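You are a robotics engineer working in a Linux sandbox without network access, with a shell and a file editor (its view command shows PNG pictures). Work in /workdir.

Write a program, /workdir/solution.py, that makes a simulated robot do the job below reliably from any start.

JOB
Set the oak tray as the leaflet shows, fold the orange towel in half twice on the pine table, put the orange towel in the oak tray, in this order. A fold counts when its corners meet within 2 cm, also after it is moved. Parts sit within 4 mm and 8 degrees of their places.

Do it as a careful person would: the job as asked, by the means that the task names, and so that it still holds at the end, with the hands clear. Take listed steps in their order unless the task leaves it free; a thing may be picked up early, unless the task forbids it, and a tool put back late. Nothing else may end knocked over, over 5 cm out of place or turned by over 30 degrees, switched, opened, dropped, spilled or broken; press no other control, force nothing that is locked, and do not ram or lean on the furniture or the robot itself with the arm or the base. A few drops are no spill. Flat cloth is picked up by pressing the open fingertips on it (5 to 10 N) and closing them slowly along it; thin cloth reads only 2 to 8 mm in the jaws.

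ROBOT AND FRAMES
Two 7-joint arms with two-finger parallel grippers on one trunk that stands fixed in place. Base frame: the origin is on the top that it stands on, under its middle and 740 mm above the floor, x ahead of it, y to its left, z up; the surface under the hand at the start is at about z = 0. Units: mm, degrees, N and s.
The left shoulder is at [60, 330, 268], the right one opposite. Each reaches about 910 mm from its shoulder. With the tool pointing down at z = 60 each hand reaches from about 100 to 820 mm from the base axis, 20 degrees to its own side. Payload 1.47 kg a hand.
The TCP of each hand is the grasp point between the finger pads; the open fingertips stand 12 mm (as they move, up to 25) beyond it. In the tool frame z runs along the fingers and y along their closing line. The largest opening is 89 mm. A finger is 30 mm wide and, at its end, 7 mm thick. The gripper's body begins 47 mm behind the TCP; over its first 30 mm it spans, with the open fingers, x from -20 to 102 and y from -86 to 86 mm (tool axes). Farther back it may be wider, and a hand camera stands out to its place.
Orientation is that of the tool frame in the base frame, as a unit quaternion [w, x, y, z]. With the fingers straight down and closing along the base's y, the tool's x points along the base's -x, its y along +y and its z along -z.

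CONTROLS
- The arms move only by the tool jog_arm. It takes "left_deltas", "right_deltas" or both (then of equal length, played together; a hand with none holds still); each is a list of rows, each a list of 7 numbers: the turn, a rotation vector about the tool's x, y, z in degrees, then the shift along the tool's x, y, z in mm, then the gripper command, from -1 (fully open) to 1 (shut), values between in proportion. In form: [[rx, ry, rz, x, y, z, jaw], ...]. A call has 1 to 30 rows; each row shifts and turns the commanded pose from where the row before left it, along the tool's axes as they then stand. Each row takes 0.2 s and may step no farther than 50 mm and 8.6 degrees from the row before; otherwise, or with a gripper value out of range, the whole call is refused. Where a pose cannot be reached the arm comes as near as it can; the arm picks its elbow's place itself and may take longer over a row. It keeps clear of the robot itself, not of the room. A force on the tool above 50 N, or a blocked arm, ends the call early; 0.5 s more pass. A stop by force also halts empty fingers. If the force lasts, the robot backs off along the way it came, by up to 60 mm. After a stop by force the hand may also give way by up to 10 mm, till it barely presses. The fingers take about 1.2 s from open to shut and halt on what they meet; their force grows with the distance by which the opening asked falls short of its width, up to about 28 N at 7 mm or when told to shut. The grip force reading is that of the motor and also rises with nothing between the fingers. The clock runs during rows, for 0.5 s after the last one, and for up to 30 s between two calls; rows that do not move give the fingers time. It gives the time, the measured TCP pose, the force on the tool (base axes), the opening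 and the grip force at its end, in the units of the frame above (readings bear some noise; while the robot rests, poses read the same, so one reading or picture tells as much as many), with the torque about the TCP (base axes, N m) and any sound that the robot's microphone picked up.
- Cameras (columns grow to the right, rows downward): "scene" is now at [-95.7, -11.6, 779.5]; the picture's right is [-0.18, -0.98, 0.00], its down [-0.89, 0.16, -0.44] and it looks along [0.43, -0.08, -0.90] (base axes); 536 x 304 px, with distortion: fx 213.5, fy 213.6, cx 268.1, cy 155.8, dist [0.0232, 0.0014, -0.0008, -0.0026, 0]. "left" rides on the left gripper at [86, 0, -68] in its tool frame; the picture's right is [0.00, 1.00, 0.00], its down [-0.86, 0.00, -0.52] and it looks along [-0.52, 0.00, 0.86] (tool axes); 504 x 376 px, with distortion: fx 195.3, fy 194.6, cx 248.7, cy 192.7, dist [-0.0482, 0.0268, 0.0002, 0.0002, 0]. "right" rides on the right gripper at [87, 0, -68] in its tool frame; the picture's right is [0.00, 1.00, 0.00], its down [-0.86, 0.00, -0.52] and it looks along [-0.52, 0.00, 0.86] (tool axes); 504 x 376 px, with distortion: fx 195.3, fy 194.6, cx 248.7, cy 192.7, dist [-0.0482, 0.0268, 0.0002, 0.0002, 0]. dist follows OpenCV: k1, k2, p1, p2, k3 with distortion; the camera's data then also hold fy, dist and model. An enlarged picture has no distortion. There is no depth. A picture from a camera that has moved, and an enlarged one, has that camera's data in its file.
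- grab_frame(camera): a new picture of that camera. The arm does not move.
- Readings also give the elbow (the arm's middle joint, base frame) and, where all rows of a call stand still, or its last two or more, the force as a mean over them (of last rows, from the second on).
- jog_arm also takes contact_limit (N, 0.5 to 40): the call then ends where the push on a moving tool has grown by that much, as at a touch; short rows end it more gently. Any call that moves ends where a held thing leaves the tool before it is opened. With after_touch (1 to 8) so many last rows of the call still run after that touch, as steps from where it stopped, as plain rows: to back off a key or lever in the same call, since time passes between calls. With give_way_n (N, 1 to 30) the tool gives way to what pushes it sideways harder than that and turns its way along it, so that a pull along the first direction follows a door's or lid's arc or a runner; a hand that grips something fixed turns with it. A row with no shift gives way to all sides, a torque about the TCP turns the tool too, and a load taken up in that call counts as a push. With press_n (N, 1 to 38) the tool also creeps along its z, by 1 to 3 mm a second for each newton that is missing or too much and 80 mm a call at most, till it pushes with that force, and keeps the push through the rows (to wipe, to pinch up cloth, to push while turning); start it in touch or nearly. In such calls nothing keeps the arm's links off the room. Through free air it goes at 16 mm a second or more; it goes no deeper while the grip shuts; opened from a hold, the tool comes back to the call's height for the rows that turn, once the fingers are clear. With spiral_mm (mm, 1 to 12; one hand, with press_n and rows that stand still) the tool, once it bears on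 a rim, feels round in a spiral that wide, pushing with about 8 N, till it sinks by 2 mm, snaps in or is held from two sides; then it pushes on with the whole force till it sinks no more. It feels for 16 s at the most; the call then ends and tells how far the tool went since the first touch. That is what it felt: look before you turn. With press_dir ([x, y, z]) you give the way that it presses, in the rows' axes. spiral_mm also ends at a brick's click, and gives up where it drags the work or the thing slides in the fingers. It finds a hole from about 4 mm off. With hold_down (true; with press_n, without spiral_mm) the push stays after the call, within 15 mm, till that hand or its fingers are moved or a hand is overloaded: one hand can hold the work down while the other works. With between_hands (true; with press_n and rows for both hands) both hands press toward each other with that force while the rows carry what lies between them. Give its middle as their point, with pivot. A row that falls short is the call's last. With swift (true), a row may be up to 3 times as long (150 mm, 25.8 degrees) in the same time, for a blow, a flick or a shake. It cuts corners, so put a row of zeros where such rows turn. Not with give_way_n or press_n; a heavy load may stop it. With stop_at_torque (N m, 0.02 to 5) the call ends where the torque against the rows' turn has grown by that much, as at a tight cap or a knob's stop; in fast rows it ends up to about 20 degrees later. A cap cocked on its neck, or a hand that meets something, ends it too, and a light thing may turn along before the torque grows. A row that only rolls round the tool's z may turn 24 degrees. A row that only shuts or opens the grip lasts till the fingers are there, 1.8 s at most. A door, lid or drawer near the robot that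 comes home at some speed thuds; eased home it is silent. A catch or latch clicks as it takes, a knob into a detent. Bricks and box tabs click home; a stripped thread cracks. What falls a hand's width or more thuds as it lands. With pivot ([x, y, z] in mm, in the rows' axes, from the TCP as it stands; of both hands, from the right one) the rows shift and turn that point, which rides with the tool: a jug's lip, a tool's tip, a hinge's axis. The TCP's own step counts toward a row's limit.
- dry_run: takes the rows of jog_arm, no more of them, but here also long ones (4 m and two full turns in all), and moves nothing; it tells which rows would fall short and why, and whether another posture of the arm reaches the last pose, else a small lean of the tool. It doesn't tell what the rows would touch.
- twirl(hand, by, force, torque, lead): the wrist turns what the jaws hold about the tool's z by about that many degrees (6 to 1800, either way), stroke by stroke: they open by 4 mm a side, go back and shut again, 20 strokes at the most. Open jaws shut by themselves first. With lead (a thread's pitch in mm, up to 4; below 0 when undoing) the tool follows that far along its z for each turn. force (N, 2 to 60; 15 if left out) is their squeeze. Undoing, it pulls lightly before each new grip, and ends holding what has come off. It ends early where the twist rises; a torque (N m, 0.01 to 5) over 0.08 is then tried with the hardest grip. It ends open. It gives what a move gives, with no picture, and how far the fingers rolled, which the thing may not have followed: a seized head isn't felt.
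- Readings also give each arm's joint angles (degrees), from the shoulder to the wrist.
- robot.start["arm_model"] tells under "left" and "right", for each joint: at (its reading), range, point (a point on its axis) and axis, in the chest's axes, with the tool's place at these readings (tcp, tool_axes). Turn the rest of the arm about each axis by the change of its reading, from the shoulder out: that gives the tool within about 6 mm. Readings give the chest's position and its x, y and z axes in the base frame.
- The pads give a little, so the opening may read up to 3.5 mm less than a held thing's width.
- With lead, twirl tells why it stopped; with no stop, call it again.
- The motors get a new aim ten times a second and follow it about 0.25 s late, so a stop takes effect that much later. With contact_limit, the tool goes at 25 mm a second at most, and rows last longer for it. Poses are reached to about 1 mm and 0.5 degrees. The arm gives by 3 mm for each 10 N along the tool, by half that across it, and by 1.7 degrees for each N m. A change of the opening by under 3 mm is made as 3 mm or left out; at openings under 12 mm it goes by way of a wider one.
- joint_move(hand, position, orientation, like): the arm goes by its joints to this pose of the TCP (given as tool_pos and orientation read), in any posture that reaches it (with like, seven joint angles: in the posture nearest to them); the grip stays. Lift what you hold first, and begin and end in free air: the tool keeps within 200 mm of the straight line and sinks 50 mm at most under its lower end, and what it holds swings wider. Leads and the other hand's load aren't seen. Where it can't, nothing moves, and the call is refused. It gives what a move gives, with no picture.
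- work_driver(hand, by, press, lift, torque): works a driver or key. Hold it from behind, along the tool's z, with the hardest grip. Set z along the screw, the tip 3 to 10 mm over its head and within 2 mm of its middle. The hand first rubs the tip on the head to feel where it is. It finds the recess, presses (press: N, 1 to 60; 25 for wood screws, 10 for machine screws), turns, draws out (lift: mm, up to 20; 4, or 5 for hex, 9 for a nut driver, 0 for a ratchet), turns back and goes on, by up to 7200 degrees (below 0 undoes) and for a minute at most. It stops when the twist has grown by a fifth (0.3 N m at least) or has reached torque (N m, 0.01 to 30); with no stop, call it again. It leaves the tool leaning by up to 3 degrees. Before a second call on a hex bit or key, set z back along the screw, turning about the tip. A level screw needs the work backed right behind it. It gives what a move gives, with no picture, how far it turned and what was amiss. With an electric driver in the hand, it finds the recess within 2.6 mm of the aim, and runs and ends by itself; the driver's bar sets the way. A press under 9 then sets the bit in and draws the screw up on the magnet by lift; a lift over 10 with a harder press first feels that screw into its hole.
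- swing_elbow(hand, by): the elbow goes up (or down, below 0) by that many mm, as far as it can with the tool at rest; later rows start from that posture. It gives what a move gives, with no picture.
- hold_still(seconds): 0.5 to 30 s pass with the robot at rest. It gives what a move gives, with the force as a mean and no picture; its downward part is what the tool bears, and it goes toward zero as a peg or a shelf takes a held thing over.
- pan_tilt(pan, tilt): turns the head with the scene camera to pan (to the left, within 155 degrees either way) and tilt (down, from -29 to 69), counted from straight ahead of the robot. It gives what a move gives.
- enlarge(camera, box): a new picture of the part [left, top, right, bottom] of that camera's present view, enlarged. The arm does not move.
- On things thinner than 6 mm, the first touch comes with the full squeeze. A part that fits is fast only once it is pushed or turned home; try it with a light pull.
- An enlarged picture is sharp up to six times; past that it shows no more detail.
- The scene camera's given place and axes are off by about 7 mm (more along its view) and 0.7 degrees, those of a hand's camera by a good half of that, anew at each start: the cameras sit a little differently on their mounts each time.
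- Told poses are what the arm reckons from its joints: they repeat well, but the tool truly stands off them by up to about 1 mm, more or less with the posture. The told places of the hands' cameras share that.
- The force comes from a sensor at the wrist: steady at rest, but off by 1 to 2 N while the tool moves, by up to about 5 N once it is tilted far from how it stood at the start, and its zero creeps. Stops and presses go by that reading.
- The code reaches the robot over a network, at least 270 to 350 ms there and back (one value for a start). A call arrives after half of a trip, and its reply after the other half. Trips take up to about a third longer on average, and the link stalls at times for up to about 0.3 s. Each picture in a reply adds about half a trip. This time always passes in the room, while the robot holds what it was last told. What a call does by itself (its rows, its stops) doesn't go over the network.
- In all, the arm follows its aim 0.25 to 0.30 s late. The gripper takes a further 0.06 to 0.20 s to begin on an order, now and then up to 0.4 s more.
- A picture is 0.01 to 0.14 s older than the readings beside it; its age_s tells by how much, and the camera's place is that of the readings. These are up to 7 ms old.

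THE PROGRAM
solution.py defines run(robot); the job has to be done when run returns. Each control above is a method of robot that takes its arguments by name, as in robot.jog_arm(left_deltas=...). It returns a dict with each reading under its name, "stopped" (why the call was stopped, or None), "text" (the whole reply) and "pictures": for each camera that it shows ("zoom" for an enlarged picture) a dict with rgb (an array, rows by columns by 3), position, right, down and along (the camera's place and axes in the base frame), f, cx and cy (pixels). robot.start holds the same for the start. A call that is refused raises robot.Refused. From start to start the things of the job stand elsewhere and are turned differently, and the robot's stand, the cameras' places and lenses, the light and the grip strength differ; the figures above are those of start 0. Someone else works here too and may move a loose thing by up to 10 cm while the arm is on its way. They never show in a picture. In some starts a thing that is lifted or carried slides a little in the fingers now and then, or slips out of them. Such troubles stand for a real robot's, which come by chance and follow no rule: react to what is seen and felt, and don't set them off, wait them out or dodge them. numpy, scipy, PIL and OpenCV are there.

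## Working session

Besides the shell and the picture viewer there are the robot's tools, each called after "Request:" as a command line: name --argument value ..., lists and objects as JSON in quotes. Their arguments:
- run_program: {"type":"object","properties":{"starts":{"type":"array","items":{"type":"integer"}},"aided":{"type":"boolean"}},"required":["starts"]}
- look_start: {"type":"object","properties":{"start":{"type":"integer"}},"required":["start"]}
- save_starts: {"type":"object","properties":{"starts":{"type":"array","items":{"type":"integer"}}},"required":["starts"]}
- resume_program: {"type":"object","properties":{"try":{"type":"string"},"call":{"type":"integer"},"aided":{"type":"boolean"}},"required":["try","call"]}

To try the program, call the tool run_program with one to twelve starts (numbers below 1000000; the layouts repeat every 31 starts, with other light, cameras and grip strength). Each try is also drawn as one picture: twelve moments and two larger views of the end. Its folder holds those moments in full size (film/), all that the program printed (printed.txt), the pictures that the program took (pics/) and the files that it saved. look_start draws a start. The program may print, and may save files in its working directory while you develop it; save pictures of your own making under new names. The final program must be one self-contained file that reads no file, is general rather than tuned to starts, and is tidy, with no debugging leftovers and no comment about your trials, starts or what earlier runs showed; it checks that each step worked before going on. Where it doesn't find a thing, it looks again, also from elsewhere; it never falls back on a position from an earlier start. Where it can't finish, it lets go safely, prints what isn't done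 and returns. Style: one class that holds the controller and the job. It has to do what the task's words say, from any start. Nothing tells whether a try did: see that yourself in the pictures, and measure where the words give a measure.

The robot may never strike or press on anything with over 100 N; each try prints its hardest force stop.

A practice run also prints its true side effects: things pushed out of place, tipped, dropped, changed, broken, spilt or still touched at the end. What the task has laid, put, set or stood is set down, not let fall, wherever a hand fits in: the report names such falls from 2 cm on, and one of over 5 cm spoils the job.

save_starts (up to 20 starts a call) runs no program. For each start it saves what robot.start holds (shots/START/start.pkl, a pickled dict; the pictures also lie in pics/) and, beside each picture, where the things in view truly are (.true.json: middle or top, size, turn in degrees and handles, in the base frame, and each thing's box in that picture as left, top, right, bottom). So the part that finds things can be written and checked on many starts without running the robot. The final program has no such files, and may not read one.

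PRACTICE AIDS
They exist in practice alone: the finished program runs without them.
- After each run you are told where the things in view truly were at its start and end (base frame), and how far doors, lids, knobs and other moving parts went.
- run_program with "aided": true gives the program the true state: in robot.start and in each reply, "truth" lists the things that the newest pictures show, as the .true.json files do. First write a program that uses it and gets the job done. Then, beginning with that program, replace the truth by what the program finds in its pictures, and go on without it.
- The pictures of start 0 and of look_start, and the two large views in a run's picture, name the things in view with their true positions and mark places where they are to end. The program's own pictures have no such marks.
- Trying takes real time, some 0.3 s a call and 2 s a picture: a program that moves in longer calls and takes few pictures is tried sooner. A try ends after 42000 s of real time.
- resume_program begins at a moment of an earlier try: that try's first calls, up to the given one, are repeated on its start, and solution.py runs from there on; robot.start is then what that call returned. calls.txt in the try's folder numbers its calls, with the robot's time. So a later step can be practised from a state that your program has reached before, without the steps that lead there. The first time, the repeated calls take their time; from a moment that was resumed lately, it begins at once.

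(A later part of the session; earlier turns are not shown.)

```bash
cd /workdir; cat src/4_control.py; cat dev/trace.py; cat dev/m_t.py
```

```text
# ---------------------------------------------------------------- controller and job

class Job:
    GRIP_HEIGHT = {"yellow": 4, "pink": 4, "teal": 4, "crock": 6, "cork": 6.5, "dish": 9, "soap": 7}
    HOLDER = {"cork": "crock", "soap": "dish"}
    SEAT_HEIGHT = {"cork": 25.5, "soap": 13}
    SURVEY = {"left": [(450, 300, 300, -135, 0, 0), (540, 320, 240, -90, 30, -20), (470, 260, 250, -45, 0, 0),
                       (480, 200, 210, -10, 28, -90), (500, 330, 230, 10, 22, 150), (480, 420, 280, -60, 20, 30),
                       (450, 500, 300, -90, 0, 0)],
              "right": [(450, -260, 300, 135, 0, 0), (580, -250, 240, 90, 30, 0), (520, -240, 230, 45, 0, 0),
                        (430, -270, 230, 0, 22, 180), (450, -110, 230, 0, 0, 0), (430, 80, 220, -15, 25, 110),
                        (520, -20, 230, -60, 0, 0)]}

    def __init__(self, robot):
        self.robot, self.last = robot, robot.start
        self.arms = {hand: Arm(hand, robot.start["arm_model"][hand]) for hand in SIDE}
        self.opening = {hand: FULL_OPEN for hand in SIDE}
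        self.mount = {camera: np.zeros(6) for camera in ("scene", *SIDE)}
        self.lens = {hand: View(robot.start["pictures"][hand], np.zeros(6)) for hand in SIDE}
        for hand, lens in self.lens.items():
            lens.pose = compose(inverse(self.pose(hand)), lens.told)
        self.where, self.match, self.set, self.held = {}, {}, [], None
        self.cloth, self.edge, self.missed = np.zeros((0, 3)), None, []

    # ------------------------------------------------------------ moving

    def call(self, control, **arguments):
        reply = getattr(self.robot, control)(**arguments)
        if "left_tool_pos" in reply:
            self.last = reply
        if self.held:
            name, hand, hold = self.held
            if "left the tool" in reply["text"] or self.width(hand) < 12:
                self.held = None
            else:
                self.where[name] = compose(self.pose(hand), inverse(hold))
        return reply

    def pose(self, hand):
        w, *vector = self.last[hand + "_orientation"]
        return np.array(self.last[hand + "_tool_pos"], float), Rotation.from_quat([*vector, w]).as_matrix()

    def width(self, hand):
        return self.last[hand + "_width"]

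    def joints(self, hand):
        return np.array([self.last[hand + "_joint angles"]], float)

    def here(self, hand):
        return coordinates(hand, self.pose(hand), self.joints(hand)[0, 6])

    def jaw(self, hand):
        return float(1 - 2 * min(self.opening[hand] / FULL_OPEN, 1))

    def transit(self, hand, legs, end, sway):
        """The room of the arm and the hand while the joints turn from posture to posture, for many such ways."""
        arm, start = self.arms[hand], self.pose(hand)
        corners = np.r_[np.concatenate(hand_pieces(self.width(hand))), [[102, 0, -47]]]
        floor = min(placed(start, corners)[:, 2].min(), placed(end, corners)[:, 2].min(), 120) - 25
        margins = []
        for i in range(1, 2 * len(legs) - 2):
            between = (legs[i // 2] + legs[(i + 1) // 2]) / 2
            tcp, tool = arm.forward(between)[:2]
            margins += [arm.room(between) + 4, tcp[:, 2] + (tool[:, 2] @ corners.T).min(1) - floor,
                        sway + 10 - norm(tcp - start[0] - i / (2 * len(legs) - 2) * (end[0] - start[0])),
                        tcp[:, 2] - min(start[0][2], end[0][2]) + 45]
        return np.min(margins, 0)

    def plan(self, hand, path, sway=150):
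        """The room that the arm has along a path, and the postures to go through first if the present one won't do.

        The posture may change on the way to the path's start, or beforehand with the tool at rest.
        """
        arm, now, start = self.arms[hand], self.joints(hand), self.pose(hand)
        best = arm.rehearse(now, tracks({hand: self.here(hand)}, {hand: path}, 50, 12)[hand][1:]).min(), []
        for end, *rest in (path, [start, *path]):
            postures = arm.postures(end) if best[0] < 10 else []
            if len(postures):
                legs, change = np.linspace(now, postures, 5), abs(postures - now).max(1)
                if end is start:
                    legs = np.array([arm.reach(leg, start, 6)[0] for leg in legs])
                room = arm.rehearse(postures, tracks({hand: coordinates(hand, end)}, {hand: rest}, 50, 12)[hand]).min(0)
                room = np.minimum(room, self.transit(hand, legs, end, sway))
                i = np.argmax(np.minimum(room, 16) - change / 40)
                size = change[i] / 40 if end is start else abs(postures[i, 0] - now[0, 0]) / 80
                if room[i] > best[0] + 2:
                    best = room[i], legs[[4] if size < 1 else [2, 4] if size < 2 else [1, 2, 3, 4], i]
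        return best

    def ready(self, hand, path, sway=150, least=-6):
        """Goes to the start of a path, in a posture from which the arm can follow all of it."""
        room, legs = self.plan(hand, path, sway)
        if room < least:
            raise Setback(f"the {hand} arm has no room for that")
        with contextlib.suppress(self.robot.Refused):
            for leg in legs:
                (tcp,), (tool,) = self.arms[hand].forward(leg[None])[:2]
                *vector, w = Rotation.from_matrix(tool).as_quat().tolist()
                self.call("joint_move", hand=hand, position=tcp.tolist(), orientation=[w, *vector], like=leg.tolist())
        self.move(hand, path[0])

    def follow(self, paths, step=45, **options):
        """Moves the hands through their waypoints. With a contact limit, tells whether something was touched."""
        rows = {}
        for hand, poses in tracks({hand: self.here(hand) for hand in paths}, paths, step, 8).items():
            arm, now = self.arms[hand], self.joints(hand)
            if arm.rehearse(now, poses)[0, 0] < min(-12, arm.room(now)[0] - 5):
                raise Setback(f"the {hand} arm would run out of room")
            steps = [compose(inverse(a), b) for a, b in zip(poses, poses[1:])]
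            rows[hand + "_deltas"] = [np.r_[rotvec(turn), shift, self.jaw(hand)].tolist() for shift, turn in steps]
        for first in range(0, len(steps), 30):
            reply = self.call("jog_arm", **{key: value[first:first + 30] for key, value in rows.items()}, **options)
            if reply["stopped"] and "contact_limit" in options and "left the tool" not in reply["stopped"]:
                return True
            if reply["stopped"] or "out of reach" in reply["text"]:
                raise Setback(reply["stopped"] or "a pose is out of reach")
        return False

    def move(self, hand, *path, **options):
        return self.follow({hand: path}, **options)

    def grip(self, hands, width):
        """Opens or shuts the jaws. A grip that stalls before it squeezes is eased and shut again."""
        self.opening.update({hand: width for hand in hands})
        self.call("jog_arm", **{hand + "_deltas": [[0] * 6 + [self.jaw(hand)]] for hand in hands})
        for hand in list(hands) * 2:
            if width == 0 and self.last[hand + "_gripper_force"] < 13:
                eased = 1 - 2 * min((self.width(hand) + 6) / FULL_OPEN, 1)
                self.call("jog_arm", **{hand + "_deltas": [[0] * 6 + [eased], [0] * 6 + [1]]})

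    def press(self, hand, force, **options):
        self.call("jog_arm", **{hand + "_deltas": [[0] * 6 + [self.jaw(hand)]] * 7}, press_n=force, **options)

    def rise(self, hand, height):
        position, axes = self.pose(hand)
        if position[2] < height - 5:
            self.move(hand, (at(position, height), axes), step=30)

    def park(self, hand):
        home = np.array([440.0, -470 * SIDE[hand], 290]), attitude(70 * SIDE[hand])
        if norm(self.pose(hand)[0] - home[0]) > 50:
            self.rise(hand, 170)
            if self.plan(hand, [home])[0] < 4:
                self.rise(hand, 260)
            self.ready(hand, [home], sway=200, least=-12)

    def clearance(self, points, ignore=(), table=True):
        """How near points come to the table, the cloths and the other things."""
        gaps = [points[:, 2].min() + 3] * table
        for name, pose in self.where.items():
            x, y, z = within(pose, points).T
            if name == "leaflet":
                gaps.append(np.maximum(0.877 * (x - 94) + 0.48 * z, abs(y) - 210).min())
            elif name == "tray":
                outside = np.max([abs(x) - 135, abs(y) - 140, z + 3 - np.where(x > 53, WELL_TOP, TRAY_RIM)], 0)
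                in_bay = np.min([88 - abs(x - BAY_MIDDLE[0]), 131 - abs(y), z + 3 - TRAY_FLOOR], 0)
                gaps.append(np.maximum(outside, in_bay).min() + 99 * (name in ignore))
            elif name not in ignore:
                gaps.append(SHAPES[name].distance(pose, points).min())
        if len(self.cloth):
            gaps.append(np.maximum(KDTree(self.cloth[:, :2]).query(points[:, :2])[0], points[:, 2] - 80).min() + 2)
        return min(gaps)

    # ------------------------------------------------------------ looking

    def view_of(self, camera, picture):
        pieces = [placed(self.pose(camera), piece) for piece in hand_pieces(self.width(camera))] if camera in SIDE else []
        return View(picture, self.mount[camera], pieces)

    def look(self, camera):
        return self.view_of(camera, self.call("grab_frame", camera=camera)["pictures"][camera])

    def close_up(self, hand, point, radius):
        lens = self.lens[hand]
        corners = within(self.pose(hand), point) + box((-radius, radius), (-radius, radius), [0]) @ lens.pose[1].T
        pixels = np.int32(np.clip(lens.project(corners), 0, np.array(lens.clear.shape[::-1]) - 1))
        if np.ptp(pixels, axis=0).min() < 40:
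            return self.look(hand)
        reply = self.call("enlarge", camera=hand, box=np.r_[pixels.min(0), pixels.max(0)].tolist())
        return self.view_of(hand, reply["pictures"]["zoom"])

    def survey(self):
        """Looks the table over with both hands, calibrates their cameras and finds everything."""
        views = {hand: [self.look(hand)] for hand in SIDE}
        self.follow({hand: [(at(self.pose(hand)[0] * [0.9, 1, 1], 300), self.pose(hand)[1])] for hand in SIDE})
        for stops in zip(*self.SURVEY.values()):
            self.follow({hand: [(np.array(stop[:3], float), attitude(*stop[3:]))] for hand, stop in zip(SIDE, stops)})
            for hand in SIDE:
                views[hand].append(self.look(hand))
        for hand in SIDE:
            self.mount[hand] = calibrate(views[hand])
            for view in views[hand]:
                view.remount(self.mount[hand])
        for name in ("leaflet", "tray", "board", *PARTS):
            self.where[name] = search(name, views["right"][2:] + views["left"][3:5], self.open_table(name))[1]
        self.cloth = Outline(views["left"][1:4], 12, self.bare_table()).inside
        self.edge = far_edge(views["left"] + views["right"])
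        sheet = [(94 - z * 145 / 265, y, z) for z, count in ((265, 22), (200, 8), (130, 8), (60, 8))
                 for y in np.linspace(-210, 210, count)]
        for arm in self.arms.values():
            arm.leaflet = placed(self.where["leaflet"], sheet)

    def open_table(self, name):
        if name == "leaflet":
            return GRID[..., 0] < 240
        x, y, _ = np.moveaxis(within(self.where["leaflet"], GRID), -1, 0)
        in_reach = np.min([norm(GRID - at(shoulder, 0)) for shoulder in SHOULDER.values()], 0) < 690
        return ((x > 105) | (abs(y) > 220)) & (abs(GRID[..., 0] - 450) < 270) & in_reach

    def bare_table(self):
        """The spots of an outline that are not on the tray or the board, whose wood is nearly the towel's colour."""
        return np.all([SHAPES[name].distance(self.where[name], Outline.SPOTS + 4 * UP) > 5 for name in ("tray", "board")], 0)

    def find_again(self, name, tried):
        """Looks the whole table over for a thing that is not at the spots tried."""
        self.park("left")
        self.rise("right", 200)
        views = []
        for stop in self.SURVEY["right"][1:]:
            self.ready("right", [(np.array(stop[:3], float), attitude(*stop[3:]))])
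            views.append(self.look("right"))
        untried = np.all([norm(GRID - at(point, 0)) > 35 for point in tried], 0)
        self.where[name] = search(name, views, self.open_table(name) & untried)[1]

    def focus(self, name):
        """The point to look at: a part's middle, or the tray's next empty well."""
        if name in PARTS:
            return np.minimum(self.where[name][0], [np.inf, np.inf, 55])
        empty = [(80, 0.8 * well[1], WELL_TOP) for part, well in WELLS.items() if part not in self.set]
        return placed(self.where[name], (empty + [(50, 0, WELL_TOP)])[0])

    def view_on(self, hand, name):
        """A close view of a thing, less what the parts in the hand or in the tray cover."""
        view = self.close_up(hand, self.focus(name), 75 if name in PARTS else 300 if self.held or "dish" in self.set else 150)
        for part in self.set * (name == "tray") + list(self.held[:1] if self.held else ()):
            view.hide(placed(self.where[part], SHAPES[part].points))
        return view

    def still_there(self, hand, name):
        view, before = self.view_on(hand, name), self.where[name]
        if name in PARTS:
            score, pose = refine(SHAPES[name], [view], before, [3, 3, 0], [0, 0, 4])
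        else:
            score, pose = locate(name, [view], before, self.open_table(name))
        across = np.cross(pose[0] - before[0], unit(before[0] - view.pose[0]))
        return score > 0.45 * self.match[name] and norm(across) < (4 if name in PARTS else 6)

    def keep_track(self, views, but):
        """Follows loose parts that someone has moved, so that the hands keep clear of them."""
        for name in set(BRIGHT_PARTS) - {but, *self.set, self.held and self.held[0]}:
            points = placed(self.where[name], 0.7 * SHAPES[name].points)[None]
            in_sight = [view for view in views if sample(view.clear, view.project(points)).all()]
            if in_sight and colour_vote(SHAPES[name].colour, in_sight, points).mean() < 0.1:
                score, pose = search(name, views, self.open_table(name) & (norm(GRID - at(points[0, 0], 0)) < 125))
                if score > 0.25:
                    self.where[name] = pose

    def inspect(self, name):
        """Measures a thing from opposite sides, and searches for it if it has gone."""
        tried, height = [], 210 if name == "tray" and "dish" in self.set else 150
        for attempt in range(6):
            middle, paths = self.focus(name), {}
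            for hand in ("right", "left")[:1 + (name in PARTS)]:
                out = bearing(middle - SHOULDER[hand]) / 2 + 25 * (attempt % 2)
                headings = sorted((out - 75, out + 75), key=lambda heading: abs(heading - self.here(hand)[3]))
                paths[hand] = [(at(middle, height) + 15 * toward(heading), attitude(heading)) for heading in headings]
            hand = self.held[1] if self.held else max(paths, key=lambda hand: min(self.plan(hand, paths[hand])[0], 4))
            self.park(other(hand))
            self.rise(hand, 150)
            self.ready(hand, paths[hand])
            views, wide = [self.view_on(hand, name)], [self.look(hand)]
            self.move(hand, paths[hand][1])
            views.append(self.view_on(hand, name))
            self.keep_track(wide + [self.look(hand)], name)
            score, pose = locate(name, views, self.where[name], self.open_table(name))
            if score > 0.32 - 0.01 * attempt:
                self.where[name], self.match[name] = pose, score
                if norm(self.focus(name) - middle) < 30:
                    return views
            elif attempt % 2:
                tried.append(middle)
                self.find_again(name, tried)
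        raise Setback(f"the {name} is not to be seen")


# ---- dev-only tracing
import json, time, pickle, os, traceback
_N={'yellow':'yellow miniature','pink':'pink miniature','teal':'teal miniature','crock':'stoneware crock','cork':'wide cork','dish':'china dish','soap':'olive soap tablet','tray':'oak tray','board':'toiletries board','leaflet':'oak tray leaflet'}
_S={'job':None,'truth':{},'n':0,'depth':0}
def _f(a):
    if isinstance(a,tuple) and len(a)==2 and getattr(a[1],'shape',0)==(3,3): return f"({_f(a[0])} y{bearing(a[1][:,0]):.0f} t{angle_between(a[1][:,2],UP):.0f})"
    if isinstance(a,np.ndarray): return '['+','.join(_f(x) for x in a)+']' if a.size<13 else '..'
    if isinstance(a,(list,tuple)): return '['+','.join(_f(x) for x in a)+']' if len(a)<8 else '..'
    if isinstance(a,dict): return '{'+','.join(f'{k}:{_f(x)}' for k,x in a.items())+'}'
    if isinstance(a,(float,np.floating)): return ('%.2f'%a if abs(a)<1 else '%.1f'%a if abs(a)<30 else '%.0f'%a).replace('0.','.',int(abs(a)<1))
    return str(a) if isinstance(a,(str,int,bool,np.bool_,np.integer,type(None))) else '_'
def say(*a):
    with open('say.txt','a') as f: print(f"#{_S['n']}",*([f"{(time.time()-_S['t0'])/60:.0f}min"] if a[0] in ('RESULT','FLAT','CLEARED') else []),*map(_f,a),file=f)
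def _err(name,pose):
    t=_S['truth'].get(_N[name])
    return t and ('err',(pose[0]-t['centre'])[:2+(name in PARTS)].round(1),'' if SHAPES[name].round else wrap(bearing(pose[1][:,0])-t['yaw'],90),t['tilt'])
def towel(tag=''):
    t=_S['truth'].get('orange towel')
    if t: k=np.array(t['own_corners']); say('TOWEL',tag,k.astype(int),t['lies_open'],'top',int(t['top_z']),'d',[int(norm(k[i]-k[j])) for i,j in ((0,1),(1,2),(2,3),(3,0),(0,2),(1,3))]); return k
_call=Job.call
def _logged(self,name,**kw):
    _S['job']=self
    if time.time()-_S.setdefault('t0',time.time())>60*_S.get('cap',1e3): raise RuntimeError('dev stop')
    try: r=_call(self,name,**kw)
    except self.robot.Refused as e: _S['n']+=1; say('REFUSED',name,str(e)[:200]); raise
    _S['n']+=1
    _S['truth'].update({t['name']:t for t in r.get('truth',[]) if 'top' not in t})
    with open('log.jsonl','a') as f: f.write(json.dumps({'call':name,'n':_S['n'],'camera':kw.get('camera'),'mount':self.mount,**{k:v for k,v in r.items() if k not in ('pictures','text')}},default=lambda a:a.tolist())+'\n')
    pickle.dump((_S['n'],dict({k:v for k,v in self.__dict__.items() if k not in ('robot','last','arms','lens')},cloth=np.int16(self.cloth[::3]),sheet=np.float32(self.arms['left'].leaflet))),open('states.pkl','ab'))
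    extra=[l[:130] for l in r['text'].split('\n') if not l.startswith(('time_s','left_','right_','chest','head pan','taken','hardest','stops so')) and 'joints allow' not in l and 'times; it' not in l and 'as much as was asked' not in l]
    if extra: say('TEXT',name,extra)
    if 'contact_limit' in kw and r['stopped'] or 'press_n' in kw: h='left' if 'left_deltas' in kw else 'right'; say('touch',h[0],str(r[h+'_tool_pos']),r[h+'_force'])
    return r
Job.call=_logged
def _wrap(owner,name,after):
    fn=owner[name] if isinstance(owner,dict) else getattr(owner,name,None)
    if fn is None: return
    def w(*a,**k):
        _S['depth']+=isinstance(owner,dict)
        try: r=fn(*a,**k)
        finally: _S['depth']-=isinstance(owner,dict)
        if not _S['depth']: after(r,*a)
        return r
    owner.__setitem__(name,w) if isinstance(owner,dict) else setattr(owner,name,w)
_name=lambda sh:[k for k,v in SHAPES.items() if v is sh][0]
def _draw(tag,sh,views,pose):
    v=views[-1]; im=v.rgb[:,:,::-1].copy(); im[v.clear==0]=im[v.clear==0]//4*3+np.uint8([60,0,0])
    for q in v.project(sh.outline(pose,v.pose[0],120)[0]): cv2.circle(im,tuple(int(x) for x in q*16),20,(0,0,255),-1,cv2.LINE_AA,4)
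    cv2.imwrite(f"o{_S['n']:03d}_{tag}_{_name(sh)}.jpg",im)
for _k in ('search','locate'): _wrap(globals(),_k,lambda r,n,v,*a:(say('search' if len(v)>1 else 'refine',n,r[0],r[1],*(_err(n,r[1]) or ())),_draw('search',SHAPES[n],v,r[1])))
_wrap(globals(),'refine',lambda r,sh,v,p,*a:(say('refine',_name(sh),r[0],r[1][0]-p[0],angle_between(r[1][1][:,2],p[1][:,2]),*(_err(_name(sh),r[1]) or ())),_draw('refine',sh,v,r[1])))
_wrap(globals(),'colour_vote',lambda r,c,v,p:len(p)==1 and r.mean()<.2 and say('vote',r.mean(),p.mean(1)[0]))
_wrap(globals(),'calibrate',lambda r,v:say('calib',r))
_wrap(Job,'choose',lambda r,s,n,*a:say('choose',n,r[0],compose(s.where[n],r[1]),r[2],compose(r[3],r[1])))
_wrap(Job,'grip',lambda r,s,hs,w:w==0 and say('grip',*[(h[0],s.width(h),s.last[h+'_gripper_force']) for h in hs]))
_wrap(Job,'seated',lambda r,s,n:say('seated',n,r,compose(inverse(s.seat(n)),s.where[n])))
_wrap(Job,'inspect_tray',lambda r,s:say('tray',s.where['tray'],*(_err('tray',s.where['tray']) or ())))
_ready=Job.ready
def _r(self,hand,path,sway=150,**k):
    room,p=self.plan(hand,path,sway)
    if room<6: say('TIGHT',hand,room,path[0])
    _ready(self,hand,path,sway,**k)
Job.ready=_r
_init=Setback.__init__
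def _sb(self,m):
    say('SETBACK',m[:110]); _init(self,m); _S[m]=_S.get(m,0)+1
    if _S[m]>_S.get('max',2): raise RuntimeError('dev stop')
Setback.__init__=_sb
def save(j,tag): pickle.dump({k:v for k,v in j.__dict__.items() if k in ('mount','where','opening')},open(f"state_{tag}.pkl",'wb')); say('SAVED',tag)
def guarded(main):
    def run(robot):
        try: main(robot)
        except Setback: pass
        except Exception: say('CRASH '+traceback.format_exc()[-500:] if 'dev stop' not in traceback.format_exc()[-12:] else 'DEV STOP')
    return run
def boot(robot):
    import base64,zlib
    robot.start['pictures']={h:robot.grab_frame(camera=h)['pictures'][h] for h in SIDE}; _S['n']+=2
    for h in SIDE: open('log.jsonl','a').write(json.dumps({'call':'grab_frame','n':1+(h=='right'),'camera':h,**{k:v for k,v in robot.start.items() if k.startswith(('left_','right_'))}})+'\n')
    j=Job(robot); j.look('scene')
    if _STATE:
        st=pickle.loads(zlib.decompress(base64.b64decode(_STATE)))
        for a in j.arms.values(): a.leaflet=st['sheet']
        j.__dict__.update(st)
    else:
        for n,full in _N.items():
            t=_S['truth'].get(full)
            if t: j.where[n]=(np.array(t['centre'])*[1,1,n in PARTS],rot(UP*(t['yaw']-90*(n in('board','leaflet')))))
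    return j
def _corners():
    t=_S['truth'].get('orange towel'); return np.array(t['own_corners']) if t else np.zeros((4,3))
_oi=Outline.__init__
def _o(self,views,height,*a,**k):
    _oi(self,views,height,*a,**k); K=_corners(); lo=np.r_[self.points.min(0)[:2]-25]; hi=self.points.max(0)[:2]+25
    G=np.stack(np.meshgrid(np.arange(hi[0],lo[0],-1.),np.arange(hi[1],lo[1],-1.),float(height),indexing='ij'),-1)[:,:,0]
    im=sample(views[-1].rgb,views[-1].project(G))[:,:,::-1].copy(); P=lambda p:np.int32((hi-p[...,:2])[...,::-1])
    cv2.polylines(im,[P(self.points)],True,(255,0,0),1)
    for i,c in enumerate(K): cv2.circle(im,tuple(P(c).tolist()),2,(0,160,0),-1); cv2.putText(im,str(i),tuple((P(c)+[3,-3]).tolist()),0,.4,(0,120,0),1)
    for p,d,an in self.tips(): cv2.line(im,tuple(P(p).tolist()),tuple(P(p+15*toward(d)).tolist()),(255,255,255),1)
    cv2.imwrite(f"c{_S['n']:03d}.jpg",im); f,h=self.frame(90)
    say('outline',int(self.area/100),2*h,float(np.median(sample(views[-1].redness(),views[-1].project(self.inside[None]+height*UP)))),f[0][:2],bearing(f[1][:,0]),'tips',[(int(an),int(norm(K[:,:2]-p[:2]).argmin()),(K[norm(K[:,:2]-p[:2]).argmin()]-p)[:2]@rot(UP*d)[:2,:2]) for p,d,an in self.tips()[:4]]); towel()
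Outline.__init__=_o
def _tl(r,views):
    K=_corners(); say('tail',r[0],r[1],'err',r[0]-K[K[:,2].argmin()]); v=views[-1]; im=v.rgb[:,:,::-1].copy(); cv2.polylines(im,[cloth_patch(v.redness()*v.clear,.56)[1]],True,(255,0,0),1)
    cv2.circle(im,tuple(np.int32(v.project(r[0])).tolist()),3,(0,255,0),1); cv2.imwrite(f"t{_S['n']:03d}.jpg",im)
_wrap(globals(),'lowest_corner',_tl)
_wrap(Job,'take_diagonal',lambda r,s,*a:towel('caught %d'%r))
def clear_table(j):
    j.survey(); j.level_camera(); T=_S['truth']
    for n in PARTS[:4]:
        if j.where[n][0][0]>372 and j.where[n][0][1]>j.lane()-50: j.set_part(n)
    j.park('right')
_S['max']=8; _S['cap']=66
def fine(j,tag,*more):
    k=_corners()[_S['order']]
    if tag=='fold1': say('RESULT',tag,k[1]-k[0],k[3]-k[2],*more)
    else: d=max(norm((a-b)[:2]) for a in k for b in k); say('RESULT',tag,int(d),(k-k.mean(0)*[1,1,0]).round().astype(int),k.mean(0)[:2].astype(int),*more); return d
def _after_grip(r,j,hs,w):
    if _S.get('tag')=='2' and w<20: j.close_up('left',placed(j.pose('left'),[20,0,14]),45); say('w',j.width('left'))
    if _S.get('tag')=='3' and w==0: j.look('right'); fine(j,'gripped')
_wrap(Job,'grip',_after_grip)
_mv=Job.move
def _m(j,h,*p,**k):
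    r=_mv(j,h,*p,**k)
    if _S.get('tag')=='3' and 'contact_limit' in k: j.look('right')
    return r
Job.move=_m
@guarded
def run(robot):
    j = Job(robot); clear_table(j); say('CLEARED',j.edge,j.lane()); seed=int(round(sum(robot.start['left_tool_pos'])*10))
    for cycle in range(4):
        j.V=VS[(seed+cycle)%len(VS)]
        try:
            o=j.spread(); k=_corners(); far=np.argsort(k[:,0])[2:].tolist(); _S['order']=sorted(range(4),key=lambda i:(k[i,1]>k[:,1].mean(),i in far)); say('FLAT')
            o=j.fold_lengthwise(o); f,(l,b)=o.frame(90); fine(j,'fold1',np.ptp(o.section(f,-l,-.6*l)),np.ptp(o.section(f,.6*l,l)))
            _S['tag']='2'; o=j.fold_across(o); _S['tag']=''
            if fine(j,'fold2',j.V)>40: continue
            c=j.push_to_edge(o); fine(j,'pushed',c[:2]); _S['tag']='3'; j.lay_in_tray(c); _S['tag']=''; j.see_bay()
            fine(j,'end',within(j.where['tray'],_S['truth']['orange towel']['corners'])[:,:2].astype(int)-BAY_MIDDLE[:2])
            j.out_of_tray(); j.cloth=np.array([[570,j.lane()+100,0]])
        except Setback:
            _S['tag']=''; j.put_towel_down()
VS=[(20,86,32,12),(20,86,32,0),(30,86,32,0)]
```

```bash
cd /workdir; cat dev/m_x.py; cat dev/x.sh dev/xv.sh dev/xs.sh dev/tw.sh; cat tmp/r43.py; cat tmp/r7.py
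```

```text
_S['max']=6
def rel(j,tag,cam='scene'):
    if cam: j.look(cam)
    k=_corners()[_S['order']]; say('RESULT',tag,int(max(norm(a-b) for a in k for b in k)),int(max(norm((a-b)[:2]) for a in k for b in k)),(k-k.mean(0)).round().astype(int),k.mean(0).astype(int))
def zoom(j,p,r=170):
    v=j.look('scene'); c=v.project(np.array(p,float)); s=r*213/norm(p-v.pose[0]); j.call('enlarge',camera='scene',box=np.int32(np.clip(np.r_[c-s,c+s],0,[535,303]*2)).tolist())
def draw2(j,end):
    return [spot([x,j.lane()+V['Y']+d],attitude(-90,l,0),z) for x,d,z,l in ((660,40,280,32),(775,25,255,40),(778,15,50,40),(690,5,20,32),(end,0,10,22))]
def jaws(along,lean,rise): return rot(UP*along)@rot(LEFT*-rise)@attitude(0,lean,90)
def tips_at(p,axes): return np.array(p,float)-25*axes[:,2],axes
def ways(j,P):
    G=jaws(*V['G']); B=placed(j.where['tray'],BAY_MIDDLE)*[1,1,0]; al=wrap(bearing(j.where['tray'][1][:,1])+45,180)-45; E=B+rot(UP*al)@[84,-27,0]; d=toward(al-18)
    way=[tips_at(P+d,G) for d in ([0,-V['e'],90],[0,-V['e'],V['z']],[0,0,V['z']])]
    A=lambda t,al:attitude(al+70*t,40+25*t,al+90-20*t)
    carry=[tips_at(P+[-25,0,80],A(.3,0)),tips_at(P+[-110,10,190],A(.75,0)),tips_at(P+[-190,10,310],A(1,0))]
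    lay=[tips_at(E-s*d+z*UP,A(t,al)) for s,z,t in ((235,310,1),(235,240,1),(165,190,.85),(70,112,.5),(20,55,.2),(0,26,0))]
    return way,carry,lay
def mend(j):
    if j.where['leaflet'][0][0]>250:
        j.where['leaflet']=np.array([172.,-58,0]),np.eye(3); j.where['board']=np.array([362.,-173,0]),rot(UP*-4)
        for a in j.arms.values(): a.leaflet=a.leaflet+[-120,63,0]
@guarded
def run(robot):
    j=boot(robot); mend(j); y=j.lane(); o=j.see_towel(195,8); k=_corners(); O=_S['order']=sorted(range(4),key=lambda i:(k[i,1]>k[:,1].mean(),k[i,2]*(1 if k[i,1]<k[:,1].mean() else -1)))
    frame,(length,breadth)=o.frame(90); h='left'; pivot=placed(frame,[-110,breadth,0])
    arc=lambda t,z,d=0:spot(pivot+255*toward(90-t)+d*toward(-t),attitude(-t),z)
    j.opening[h]=80; j.ready(h,[arc(0,90,-30),arc(0,-6,-30),arc(35,-6)]); j.move(h,arc(0,-6,-30),step=25); j.move(h,*[arc(t,-6,-12) for t in (0,8,16,24)],step=10); t=24
    for _ in range(8):
        j.look('scene'); k=_corners()[O]; by=V['out']-k[2:,0].mean()
        if by<2: break
        t+=max(by*.7,3)/5; j.move(h,arc(t,-6,-12),step=8)
    j.move(h,arc(t,0,-35),arc(t,150,-35)); say('strip',k.astype(int))
    A,C=k[2:].mean(0),k[:2].mean(0); u=unit(at(A-C,0)); out=bearing(u)-90; G=attitude(0,45,-90); P=np.array([V['x'],A[1]-V['e'],0])
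    way=[tips_at(P+d,G) for d in ([0,V['e']+5,90],[0,V['e']+5,V['z']],[0,0,V['z']])]
    S=P-V['back']*AHEAD; g=(S-A)@u; E=at(C,0)+at(S-A,0)-2*g*u; M=(S+E)/2; R=norm(S-M); say('g',g,R,out)
    turn=[tips_at(M+(S-M)*np.cos(np.radians(a))*f+UP*(14+R*f*np.sin(np.radians(a))),rot(toward(out)*(l))@attitude(out*s,-out*s,out)) for a,f,l,s in ((30,.9,-35,.4),(60,.88,-20,.8),(90,.93,-5,1),(120,.93,0,1),(150,.95,5,1),(170,1,10,1),(180,1,10,1))]
    j.opening[h]=V['w']; j.ready(h,way+turn,least=-10); j.move(h,*way[1:],contact_limit=6); j.look(h)
    j.call('jog_arm',left_deltas=[[0,0,0,*((23-V['z'])/5*UP@G).tolist(),float(x)] for x in np.linspace(j.jaw(h),.1,5)]); j.opening[h]=40
    p,a=j.pose(h); j.move(h,(p-V['back']*AHEAD,a),step=6); j.grip([h],0); j.look(h)
    for part in (turn[:3],turn[3:5],turn[5:]): j.move(h,*part,step=20); zoom(j,M-60*u+50*UP)
    rel(j,'held',0); j.grip([h],30); p,a=j.pose(h); j.move(h,(p-25*u+10*UP,a),(p-30*u+120*UP,a),step=15)
    o=Outline(j.look_down('left',at(M-100*u,0)-60*AHEAD,200),12,j.bare_table()); rel(j,'fold2',0)
#!/bin/bash
# x.sh RUN N 'dict'
cd /workdir; dev/mk.sh m_x $1 $2; echo "V=$3" >> solution.py
#!/bin/bash
cd /workdir; dev/xs.sh; date; d=$(ls -d runs/* | tail -1); python3 dev/mont.py 4 .8 $(ls $d/pics/*.png | grep -v scene | tail -${1:-8})
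#!/bin/bash
cd /workdir; d=$(ls -d runs/* | tail -1); grep -v -E "TOWEL|outline|touch" $d/say.txt | cut -c1-150
#!/bin/bash
# tw.sh RUN : towel results
for d in /workdir/runs/$1_start${2:-*}; do echo "== ${d##*start}"; grep -E "${3:-RESULT|FLAT|CRASH|Error|CLEARED}" $d/say.txt | sed 's/RESULT //; s/\.0\b//g; s/\.00/0/g' | cut -c1-${4:-150}; done
from r7 import *
T=lambda p,r,l:(lambda a:(np.array(p,float)-25*a[:,2],a))(rot(LEFT*-r)@attitude(0,l,90))
for s in (16,2,25,30,17):
    j=setj(s); out=[]
    for r0,r1,l1 in ((14,18,0),(14,24,0),(14,24,10),(14,30,10),(14,32,20),(14,40,20)):
        W=[T([760,415,63],r0,-42),T([760,365,-6],r0,-42),T([752,373,23],r0,-42),T([720,310,110],r0,-35),T([705,217,175],r1,-10),T([720,115,120],r1,l1),T([757,56,18],r1,l1),T([757,25,30],r1+4,l1-5)]
        out.append(ev(j,'left',W,30))
    print(s,*out,sep=' | ')
from lay import *
def setj(s):
    j=job(s)
    for n in PARTS: j.where[n]=j.seat(n)
    return j
def ev(j,h,path,width=4,skip=0):
    a=j.arms[h]; Q=a.postures(path[0])
    if not len(Q): return 'none'
    tr=tracks({h:coordinates(h,path[0])},{h:path[1:]},50,12)[h]
    r=a.rehearse(Q,tr); k=np.minimum(np.minimum(r[0],r[1]*1.5),20+r[1]/10).argmax(); cl=hand_cloud(width)
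    gap=j.clearance(np.concatenate([placed(p,cl) for p in tr]),table=False)
    return f"{r[0,k]:3.0f}/{r[1,k]:3.0f}@{Q[k,0]:3.0f} g{gap:3.0f}"
if __name__=='__main__':
  for s in (26,2,7,21,5,18,17):
    j=setj(s); y=j.lane(); tail=np.array([525,y+60,150]); out=[]
    for lean,to,e in ((50,30,15),(50,40,15),(55,36,15),(45,36,15)):
        path=[(tail-130*SIDEWAYS[:,2],SIDEWAYS),(tail,SIDEWAYS)]+[spot([x,y],attitude(70,l,to),z) for x,z,l in ((470,330,30),(420,262,25),(600,205,40),(700,110,lean-5),(715,25,lean-5))]
        path+=[spot([x,y],attitude(45,l,to),z) for x,z,l in ((640,330,lean-5),(748,300,lean),(748,50,lean),(680,20,lean-8),(450,10,e))]
        out.append(ev(j,'right',path))
    print(s,int(y),*out,sep=' | ')
```

```bash
cd /workdir; cat dev/ed.py; cat dev/lib.py | head -60; grep -n -E "FLAT|RESULT" runs/073_start47/say.txt | head -5; sed -n 112,122p runs/073_start47/calls.txt | cut -c1-140; cat src/5_tray.py
```

```text
def sub(f,a,b):
    s=open(f).read(); assert s.count(a)==1,(f,a,s.count(a)); open(f,'w').write(s.replace(a,b))
import sys, glob, json, pickle, time
sys.path.insert(0,'/workdir/dev')
from data import *
open('/workdir/tmp/all.py','w').write(''.join(open(_f).read() for _f in sorted(glob.glob('/workdir/src/[0-9]*.py'))))
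exec(compile(open('/workdir/tmp/all.py').read(),'/workdir/tmp/all.py','exec'))
np.set_printoptions(precision=1,suppress=True,linewidth=200)
NAMES={'yellow':'yellow miniature','pink':'pink miniature','teal':'teal miniature','crock':'stoneware crock','cork':'wide cork','dish':'china dish','soap':'olive soap tablet','tray':'oak tray','board':'toiletries board','leaflet':'oak tray leaflet'}
CAM=(np.array([86.5,0,-68]),np.array([[0,1,0],[-.856,0,-.517],[-.517,0,.856]]).T)
def view(p,x,full=None,width=88.8):
    q=full or p; tool=compose((q['position'],np.c_[q['right'],q['down'],q['along']]),inverse(CAM))
    return View(p,x,[placed(tool,k) for k in hand_pieces(width)])
def draw(v,items,crop=None,size=250):
    im=v.rgb[:,:,::-1].copy(); im[v.clear==0]=im[v.clear==0]//2+np.uint8([100,0,0]); o=np.zeros(2); k=1
    if crop is not None:
        c=v.project(crop[0]); r=norm(v.project(crop[0]+crop[1]*v.pose[1][:,0])-c); k=size/2/r; o=c-r
        im=cv2.warpAffine(im,np.array([[k,0,-k*o[0]],[0,k,-k*o[1]]]),(size,size),flags=cv2.INTER_CUBIC)
    for sh,pose in items:
        for q in (v.project(sh.outline(pose,v.pose[0],70)[0])-o)*k: cv2.circle(im,tuple(np.int32(q*16)),14,(0,0,255),-1,cv2.LINE_AA,4)
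    return im
class Run:
    def __init__(s,d):
        s.d=d if d.startswith('runs') else 'runs/'+d; s.log={r['n']:r for r in log(s.d)}
        fs=[f for f in sorted(glob.glob(s.d+'/pics/*.png')) if not f.split('/')[-1].startswith('000_')]
        ns=[n for n,r in s.log.items() if r['call'] in ('grab_frame','enlarge')]
        s.files=dict(zip(ns,fs))
    def state(s,n): return [r for k,r in s.log.items() if k<=n and 'left_tool_pos' in r][-1]
    def pose(s,n,h):
        r=s.state(n); w,*v=r[h+'_orientation']; return np.array(r[h+'_tool_pos']),Rotation.from_quat([*v,w]).as_matrix()
    def view(s,n,mount=None):
        c=s.log[n]['camera']; m=np.array(s.log[max(s.log)]['mount'][c]) if mount is None else mount
        return View(load(s.files[n]),m,[placed(s.pose(n,c),k) for k in hand_pieces(s.state(n)[c+'_width'])] if c!='scene' else [])
    def truth(s,n,name):
        return [t for k,r in s.log.items() if k<=n for t in r.get('truth',[]) if t['name']==NAMES.get(name,name) and 'top' not in t][-1]
def states(R):
    f=open(R.d+'/states.pkl','rb'); S={}
    while True:
        try: n,s=pickle.load(f); S[n]=s
        except EOFError: return S
def cases(pattern,kind='search',names=PARTS,last=260):
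    import re
    for d in sorted(glob.glob('runs/'+pattern)):
        R=Run(d); S=states(R); seen=set()
        for l in open(d+'/say.txt'):
            m=re.match(r'#(\d+) '+kind+r' (\w+)',l)
            if m and 24<int(m[1])<last and m[2] in names and R.log[int(m[1])]['call']=='enlarge':
                n,name=int(m[1]),m[2]; t=R.truth(n,name); key=(name,*t['centre'],len(S[n]['set']))
                if key in seen: continue
                seen.add(key); vs=[R.view(k) for k in [k for k in R.files if k<=n][-2 if kind=='search' else -1:]]
                for p in S[n]['set']*(name=='tray')+list(S[n]['held'][:1] if S[n]['held'] else ()):
                    for v in vs[-1:] if S[n]['held'] and p==S[n]['held'][0] else vs: v.hide(placed(S[n]['where'][p],SHAPES[p].points))
                yield d[5:],n,name,vs,t
class Fake:
    Refused=KeyError
    def __init__(s): s.start=pickle.load(open('/workdir/shots/0/start.pkl','rb'))
def job_at(R,n):
    j=Job(Fake()); st=states(R)[n]; j.__dict__.update(st); j.last=R.state(n)
    for a in j.arms.values(): a.leaflet=st['sheet']
    return j
def rectify(v,pose,xs,ys,z):
    G=np.stack(np.meshgrid(xs,ys,float(z),indexing='ij'),-1)[:,:,0]; return sample(v.rgb,v.project(placed(pose,G)))[:,:,::-1].copy()
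45:#118 11min FLAT
50:#135 15min RESULT fold1 [2.0,-2.0,5.0] [3.0,.00,8.0] 126 125
112 233.9 s jog_arm
113 235.7 s jog_arm
114 239.4 s jog_arm
115 241.9 s jog_arm
116 242.3 s grab_frame
117 247.5 s jog_arm
118 247.8 s grab_frame
119 253.1 s jog_arm
120 256.7 s jog_arm
121 259.1 s jog_arm
122 269.4 s jog_arm

    # ------------------------------------------------------------ setting the tray

    def seat(self, name):
        """The pose in which a part is to end."""
        if name in self.HOLDER:
            holder = self.where[self.HOLDER[name]]
            return holder[0] + self.SEAT_HEIGHT[name] * UP, rot(UP * bearing(holder[1][:, 0]))
        height = TRAY_FLOOR + SHAPES[name].rest_height(np.eye(3))
        return compose(self.where["tray"], (at(WELLS[name], height), np.eye(3)))

    def seated(self, name):
        off, turn = compose(inverse(self.seat(name)), self.where[name])
        aligned = SHAPES[name].round or abs(wrap(bearing(turn[:, 0]), 180)) < 6
        centred = norm(off[:2]) < (3 if name == "soap" else 5)
        down = abs(off[2]) < (4 if name in ("crock", "cork", "dish") else 10)
        return centred and aligned and down and angle_between(turn[:, 2], UP) < 7

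    def holds(self, name, pitches):
        """Ways to take a part: the tool's pose in the part's frame, and the part's width between the fingers."""
        shape, axes = SHAPES[name], self.where[name][1]
        level = bearing(axes[2]) if shape.round else 0
        for yaw, pitch in itertools.product(range(0, 360, 15 if shape.round else 90), pitches):
            tool = attitude(level + yaw) @ rot(LEFT * pitch)
            width = np.ptp(shape.points @ tool[:, 1])
            if width < 65 and abs(axes[2] @ tool[:, 1]) < (0.45 if axes[2, 2] > 0.7 else 0.2):
                yield (self.GRIP_HEIGHT[name] * UP - (tip_length(width) - 6) * tool[:, 2], tool), width

    def route(self, grasp, target):
        """Over a part, down to it, up over everything, across and down."""
        return [(at(grasp[0] - 50 * grasp[1][:, 2], 160), grasp[1]), (grasp[0] - 50 * grasp[1][:, 2], grasp[1]), grasp,
                (at(grasp[0], 150), grasp[1]), (at(target[0], 150), target[1]), target]

    def choose(self, name, hands, pitches, goals):
        """The hand, hold and goal with the most room for the fingers and the arm at both ends."""
        options = []
        for hold, width in self.holds(name, pitches):
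            grasp = compose(self.where[name], hold)
            gap = min(self.clearance(placed(grasp, hand_cloud(w)), [name]) for w in (width, width + 16))
            options.append((min(gap, 10) - abs(wrap(split(grasp[1])[0] - 20)) / 90, gap, hold, width, grasp))
        trials = []
        for merit, gap, hold, width, grasp in sorted(options, key=lambda option: -option[0])[:8]:
            ranked, cloud = [], hand_cloud(width + 12)
            for goal in goals:
                target = compose(goal, hold)
                end_gap = self.clearance(placed(target, cloud), [name, self.HOLDER.get(name)])
                turn = norm(rotvec(target[1] @ grasp[1].T))
                ranked.append((merit + min(end_gap, 10) - turn / 120, min(gap, end_gap), hold, width, grasp, goal))
            trials += sorted(ranked, key=lambda trial: -trial[0])[:8]
        best = None
        for _, gap, hold, width, grasp, goal in sorted(trials, key=lambda trial: -trial[0]):
            for hand in hands:
                if best is None or min(3 * gap, 8) > best[0]:
                    room = min(self.plan(hand, self.route(grasp, compose(goal, hold)))[0], 3 * gap, 8)
                    if best is None or room > best[0]:
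                        best = room, hand, hold, width, goal
        if best is None or best[0] < -6:
            raise Setback(f"there is no room to take the {name}")
        return best[1:]

    def fetch(self, name, hand, hold, width, goal):
        """Takes a part and brings it over its goal, no higher than the things in its way call for."""
        route = self.route(compose(self.where[name], hold), compose(goal, hold))
        self.park(other(hand))
        self.opening[hand] = width + 16
        self.ready(hand, route)
        for stage, care in zip(route[1:3], ({}, {"contact_limit": 5})):
            if not self.still_there(hand, name):
                raise Setback(f"the {name} has moved")
            if self.move(hand, stage, **care):
                raise Setback(f"the fingers met something on the way to the {name}")
        self.grip([hand], 0)
        if abs(self.width(hand) + 0.5 - width) > 5:
            raise Setback(f"the jaws did not get the {name}")
        self.held = name, hand, hold
        cloud = np.r_[hand_cloud(width), within(hold, SHAPES[name].points)]
        for height in range(int(max(route[2][0][2], route[5][0][2])) + 30, 200, 10):
            way = [(at(position, height), axes) for position, axes in route[3:5]]
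            poses = tracks({hand: coordinates(hand, way[0])}, {hand: way[1:]}, 15, 8)[hand]
            if self.clearance(np.concatenate([placed(pose, cloud) for pose in poses]), [name]) > 30:
                break
        self.move(hand, *way, step=30)

    def let_go(self, hand, extra=12):
        self.held = None
        self.grip([hand], self.width(hand) + extra)
        self.rise(hand, 160)
        self.opening[hand] = FULL_OPEN

    def free_spots(self, name):
        """Spots on the table that the right hand can reach, the clearest first."""
        spots = [p for p in box(range(420, 640, 20), range(-200, 240, 20), [5]) if norm((p - SHOULDER["right"])[:2]) < 660]
        spots.sort(key=lambda p: norm(p - [440, np.clip(self.where[name][0][1], 0, 160), 0]))
        return sorted(spots, key=lambda p: -min(self.clearance(p + ring(0, 25), [name], table=False), 20))

    def set_down(self, spot):
        """Lowers the held part onto the table, turned as it is."""
        name, hand, hold = self.held
        axes = self.where[name][1]
        target = compose((at(spot, SHAPES[name].rest_height(axes)), axes), hold)
        if norm((self.pose(hand)[0] - target[0])[:2]) > 20:
            self.rise(hand, 150)
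            self.ready(hand, [(at(target[0], 150), target[1]), target])
        self.move(hand, raised(target, 25), step=30)
        self.move(hand, raised(target, -6), contact_limit=3, step=3)
        self.let_go(hand, 20)

    def stand_up(self, name):
        """Stands a part upright on a free spot of the table, where the right hand can take it."""
        height = SHAPES[name].rest_height(np.eye(3))
        goals = [(at(spot, height), axes) for spot in self.free_spots(name)[:12:2] for axes in turned(45)]
        pitches = (0,) if self.where[name][1][2, 2] > 0.7 else (-65, -45, -35, 35, 45, 65)
        hand, hold, width, goal = self.choose(name, ("right", "left"), pitches, goals)
        self.fetch(name, hand, hold, width, goal)
        self.set_down(goal[0])

    def insert(self, name):
        """Takes an upright part and lowers it into its place, trying spots round about while it lands on a rim."""
        goals = [compose(self.seat(name), (np.zeros(3), axes)) for axes in turned(30 if SHAPES[name].round else 180)]
        hand, hold, width, goal = self.choose(name, ["right"], [0], goals)
        over_seat = compose(inverse(self.seat(name)), compose(goal, hold))
        self.fetch(name, hand, hold, width, goal)
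        if not self.still_there(hand, self.HOLDER.get(name, "tray")):
            self.inspect_tray()
        target = compose(self.seat(name), over_seat)
        self.move(hand, (at(target[0], self.pose(hand)[0][2]), target[1]), raised(target, 32), step=25)
        for radius, angle in [(0, 0), *itertools.product((3, 6), range(0, 360, 60))]:
            aim = target[0] + radius * toward(angle + 10 * radius), target[1]
            if radius:
                lifted = raised(self.pose(hand), 15)
                self.move(hand, lifted, (at(aim[0], lifted[0][2]), aim[1]), step=8)
            self.move(hand, raised(aim, -3), contact_limit=3, step=2.5)
            if self.pose(hand)[0][2] - target[0][2] > 4:
                self.press(hand, 8)
            if name in self.HOLDER or self.pose(hand)[0][2] - target[0][2] < 9.5:
                self.let_go(hand)
                self.where[name] = compose(aim, inverse(hold))
                return
        raise Setback(f"the {name} does not go in")

    def press_cork(self, hand):
        """Pushes the cork home with the shut fingertips, no harder than it takes."""
        position = self.where["cork"][0]
        home = spot(position, attitude(20), self.seat("crock")[0][2] + self.SEAT_HEIGHT["cork"] + 10.5)
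        self.opening[hand] = 8
        self.ready(hand, [raised(home, 70), home])
        self.move(hand, raised(home, 16), step=25)
        self.move(hand, raised(home, -3), contact_limit=3, step=2.5)
        for force in (12, 24, 36):
            self.press(hand, force)
            if self.pose(hand)[0][2] < home[0][2] + 1:
                break
        self.rise(hand, 150)
        self.opening[hand] = FULL_OPEN

    def level_camera(self):
        """The tray lies on the table, so the height at which it is seen is an error of the right camera's mount."""
        views = self.inspect("tray")
        seen = np.array([placed(fit_wells(view, self.where["tray"], WELLS.values(), True), at(WELLS["teal"], 0))
                         for view in views])
        errors = seen - at(seen.mean(0), 0)
        self.mount["right"][:3] -= np.mean([error @ view.told[1] for error, view in zip(errors, views)], 0)

    def inspect_tray(self):
        """Measures the tray, finely by its empty wells. The parts set in it go along if it has been moved."""
        before = self.where["tray"]
        views = self.inspect("tray")
        level = at(self.where["tray"][0], 0), self.where["tray"][1]
        wells = [well for name, well in WELLS.items() if name not in self.set]
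        first, second = (fit_wells(view, level, wells, False) if wells else level for view in views)
        self.where["tray"] = (first[0] + second[0]) / 2, rot(rotvec(second[1] @ first[1].T) / 2) @ first[1]
        if norm(self.where["tray"][0] - before[0]) > 8:
            for name in self.set:
                self.where[name] = compose(self.where["tray"], compose(inverse(before), self.where[name]))
        return views

    def check_tray(self):
        """Whether all parts show in their places; those that don't are to be set anew."""
        views = self.inspect_tray()
        for view in views:
            view.clear[:] = 1
        for name in set(self.set) - set(self.HOLDER.values()):
            points = placed(self.where[name], 0.9 * SHAPES[name].points)
            if colour_vote(SHAPES[name].colour, views, points[None]).mean() < 0.1:
                self.set.remove(name)
        return len(self.set) == len(PARTS)

    def make_room(self, name):
        """Measures the loose parts near a part anew, and moves one away that is close beside it."""
        gaps = {near: norm(self.where[near][0] - self.where[name][0]) for near in PARTS if near not in (name, *self.set)}
        for near in sorted(gaps, key=gaps.get)[:3]:
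            if gaps[near] < 160:
                self.inspect(near)
            if norm(self.where[near][0] - self.where[name][0]) < 60:
                return self.stand_up(near)

    def set_part(self, name):
        setbacks = pressed = 0
        for attempt in range(14):
            try:
                if setbacks >= 2:
                    setbacks = 0
                    self.make_room(name)
                if name in WELLS and attempt == 0:
                    self.inspect_tray()
                self.inspect(name)
                if name in WELLS and attempt and not self.seated(name):
                    self.inspect_tray()
                off, turn = compose(inverse(self.seat(name)), self.where[name])
                in_mouth = name == "cork" and norm(off[:2]) < 5 and turn[2, 2] > 0.97
                if in_mouth and not (pressed and self.seated(name)):
                    pressed += 1
                    self.press_cork("right")
                elif self.seated(name):
                    return self.set.append(name)
                elif turn[2, 2] < 0.7 or norm((self.where[name][0] - SHOULDER["right"])[:2]) > 690:
                    self.stand_up(name)
                else:
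                    self.insert(name)
            except Setback as setback:
                print(f"Trying again: {setback}")
                setbacks += 1
                self.free_hands()
        raise Setback(f"the {name} is not in its place")

    def free_hands(self):
        for free in self.free_spots(self.held[0])[:40:5] if self.held else ():
            with contextlib.suppress(Setback):
                if self.held:
                    self.set_down(free)
        for hand in SIDE:
            if self.opening[hand] < FULL_OPEN:
                self.let_go(hand, 12 * (self.opening[hand] == 0))

    def set_tray(self):
        self.level_camera()
        for _ in range(3):
            for name in PARTS:
                if name not in self.set:
                    self.set_part(name)
            if self.check_tray():
                return
        raise Setback("the parts do not stay in their places")
```

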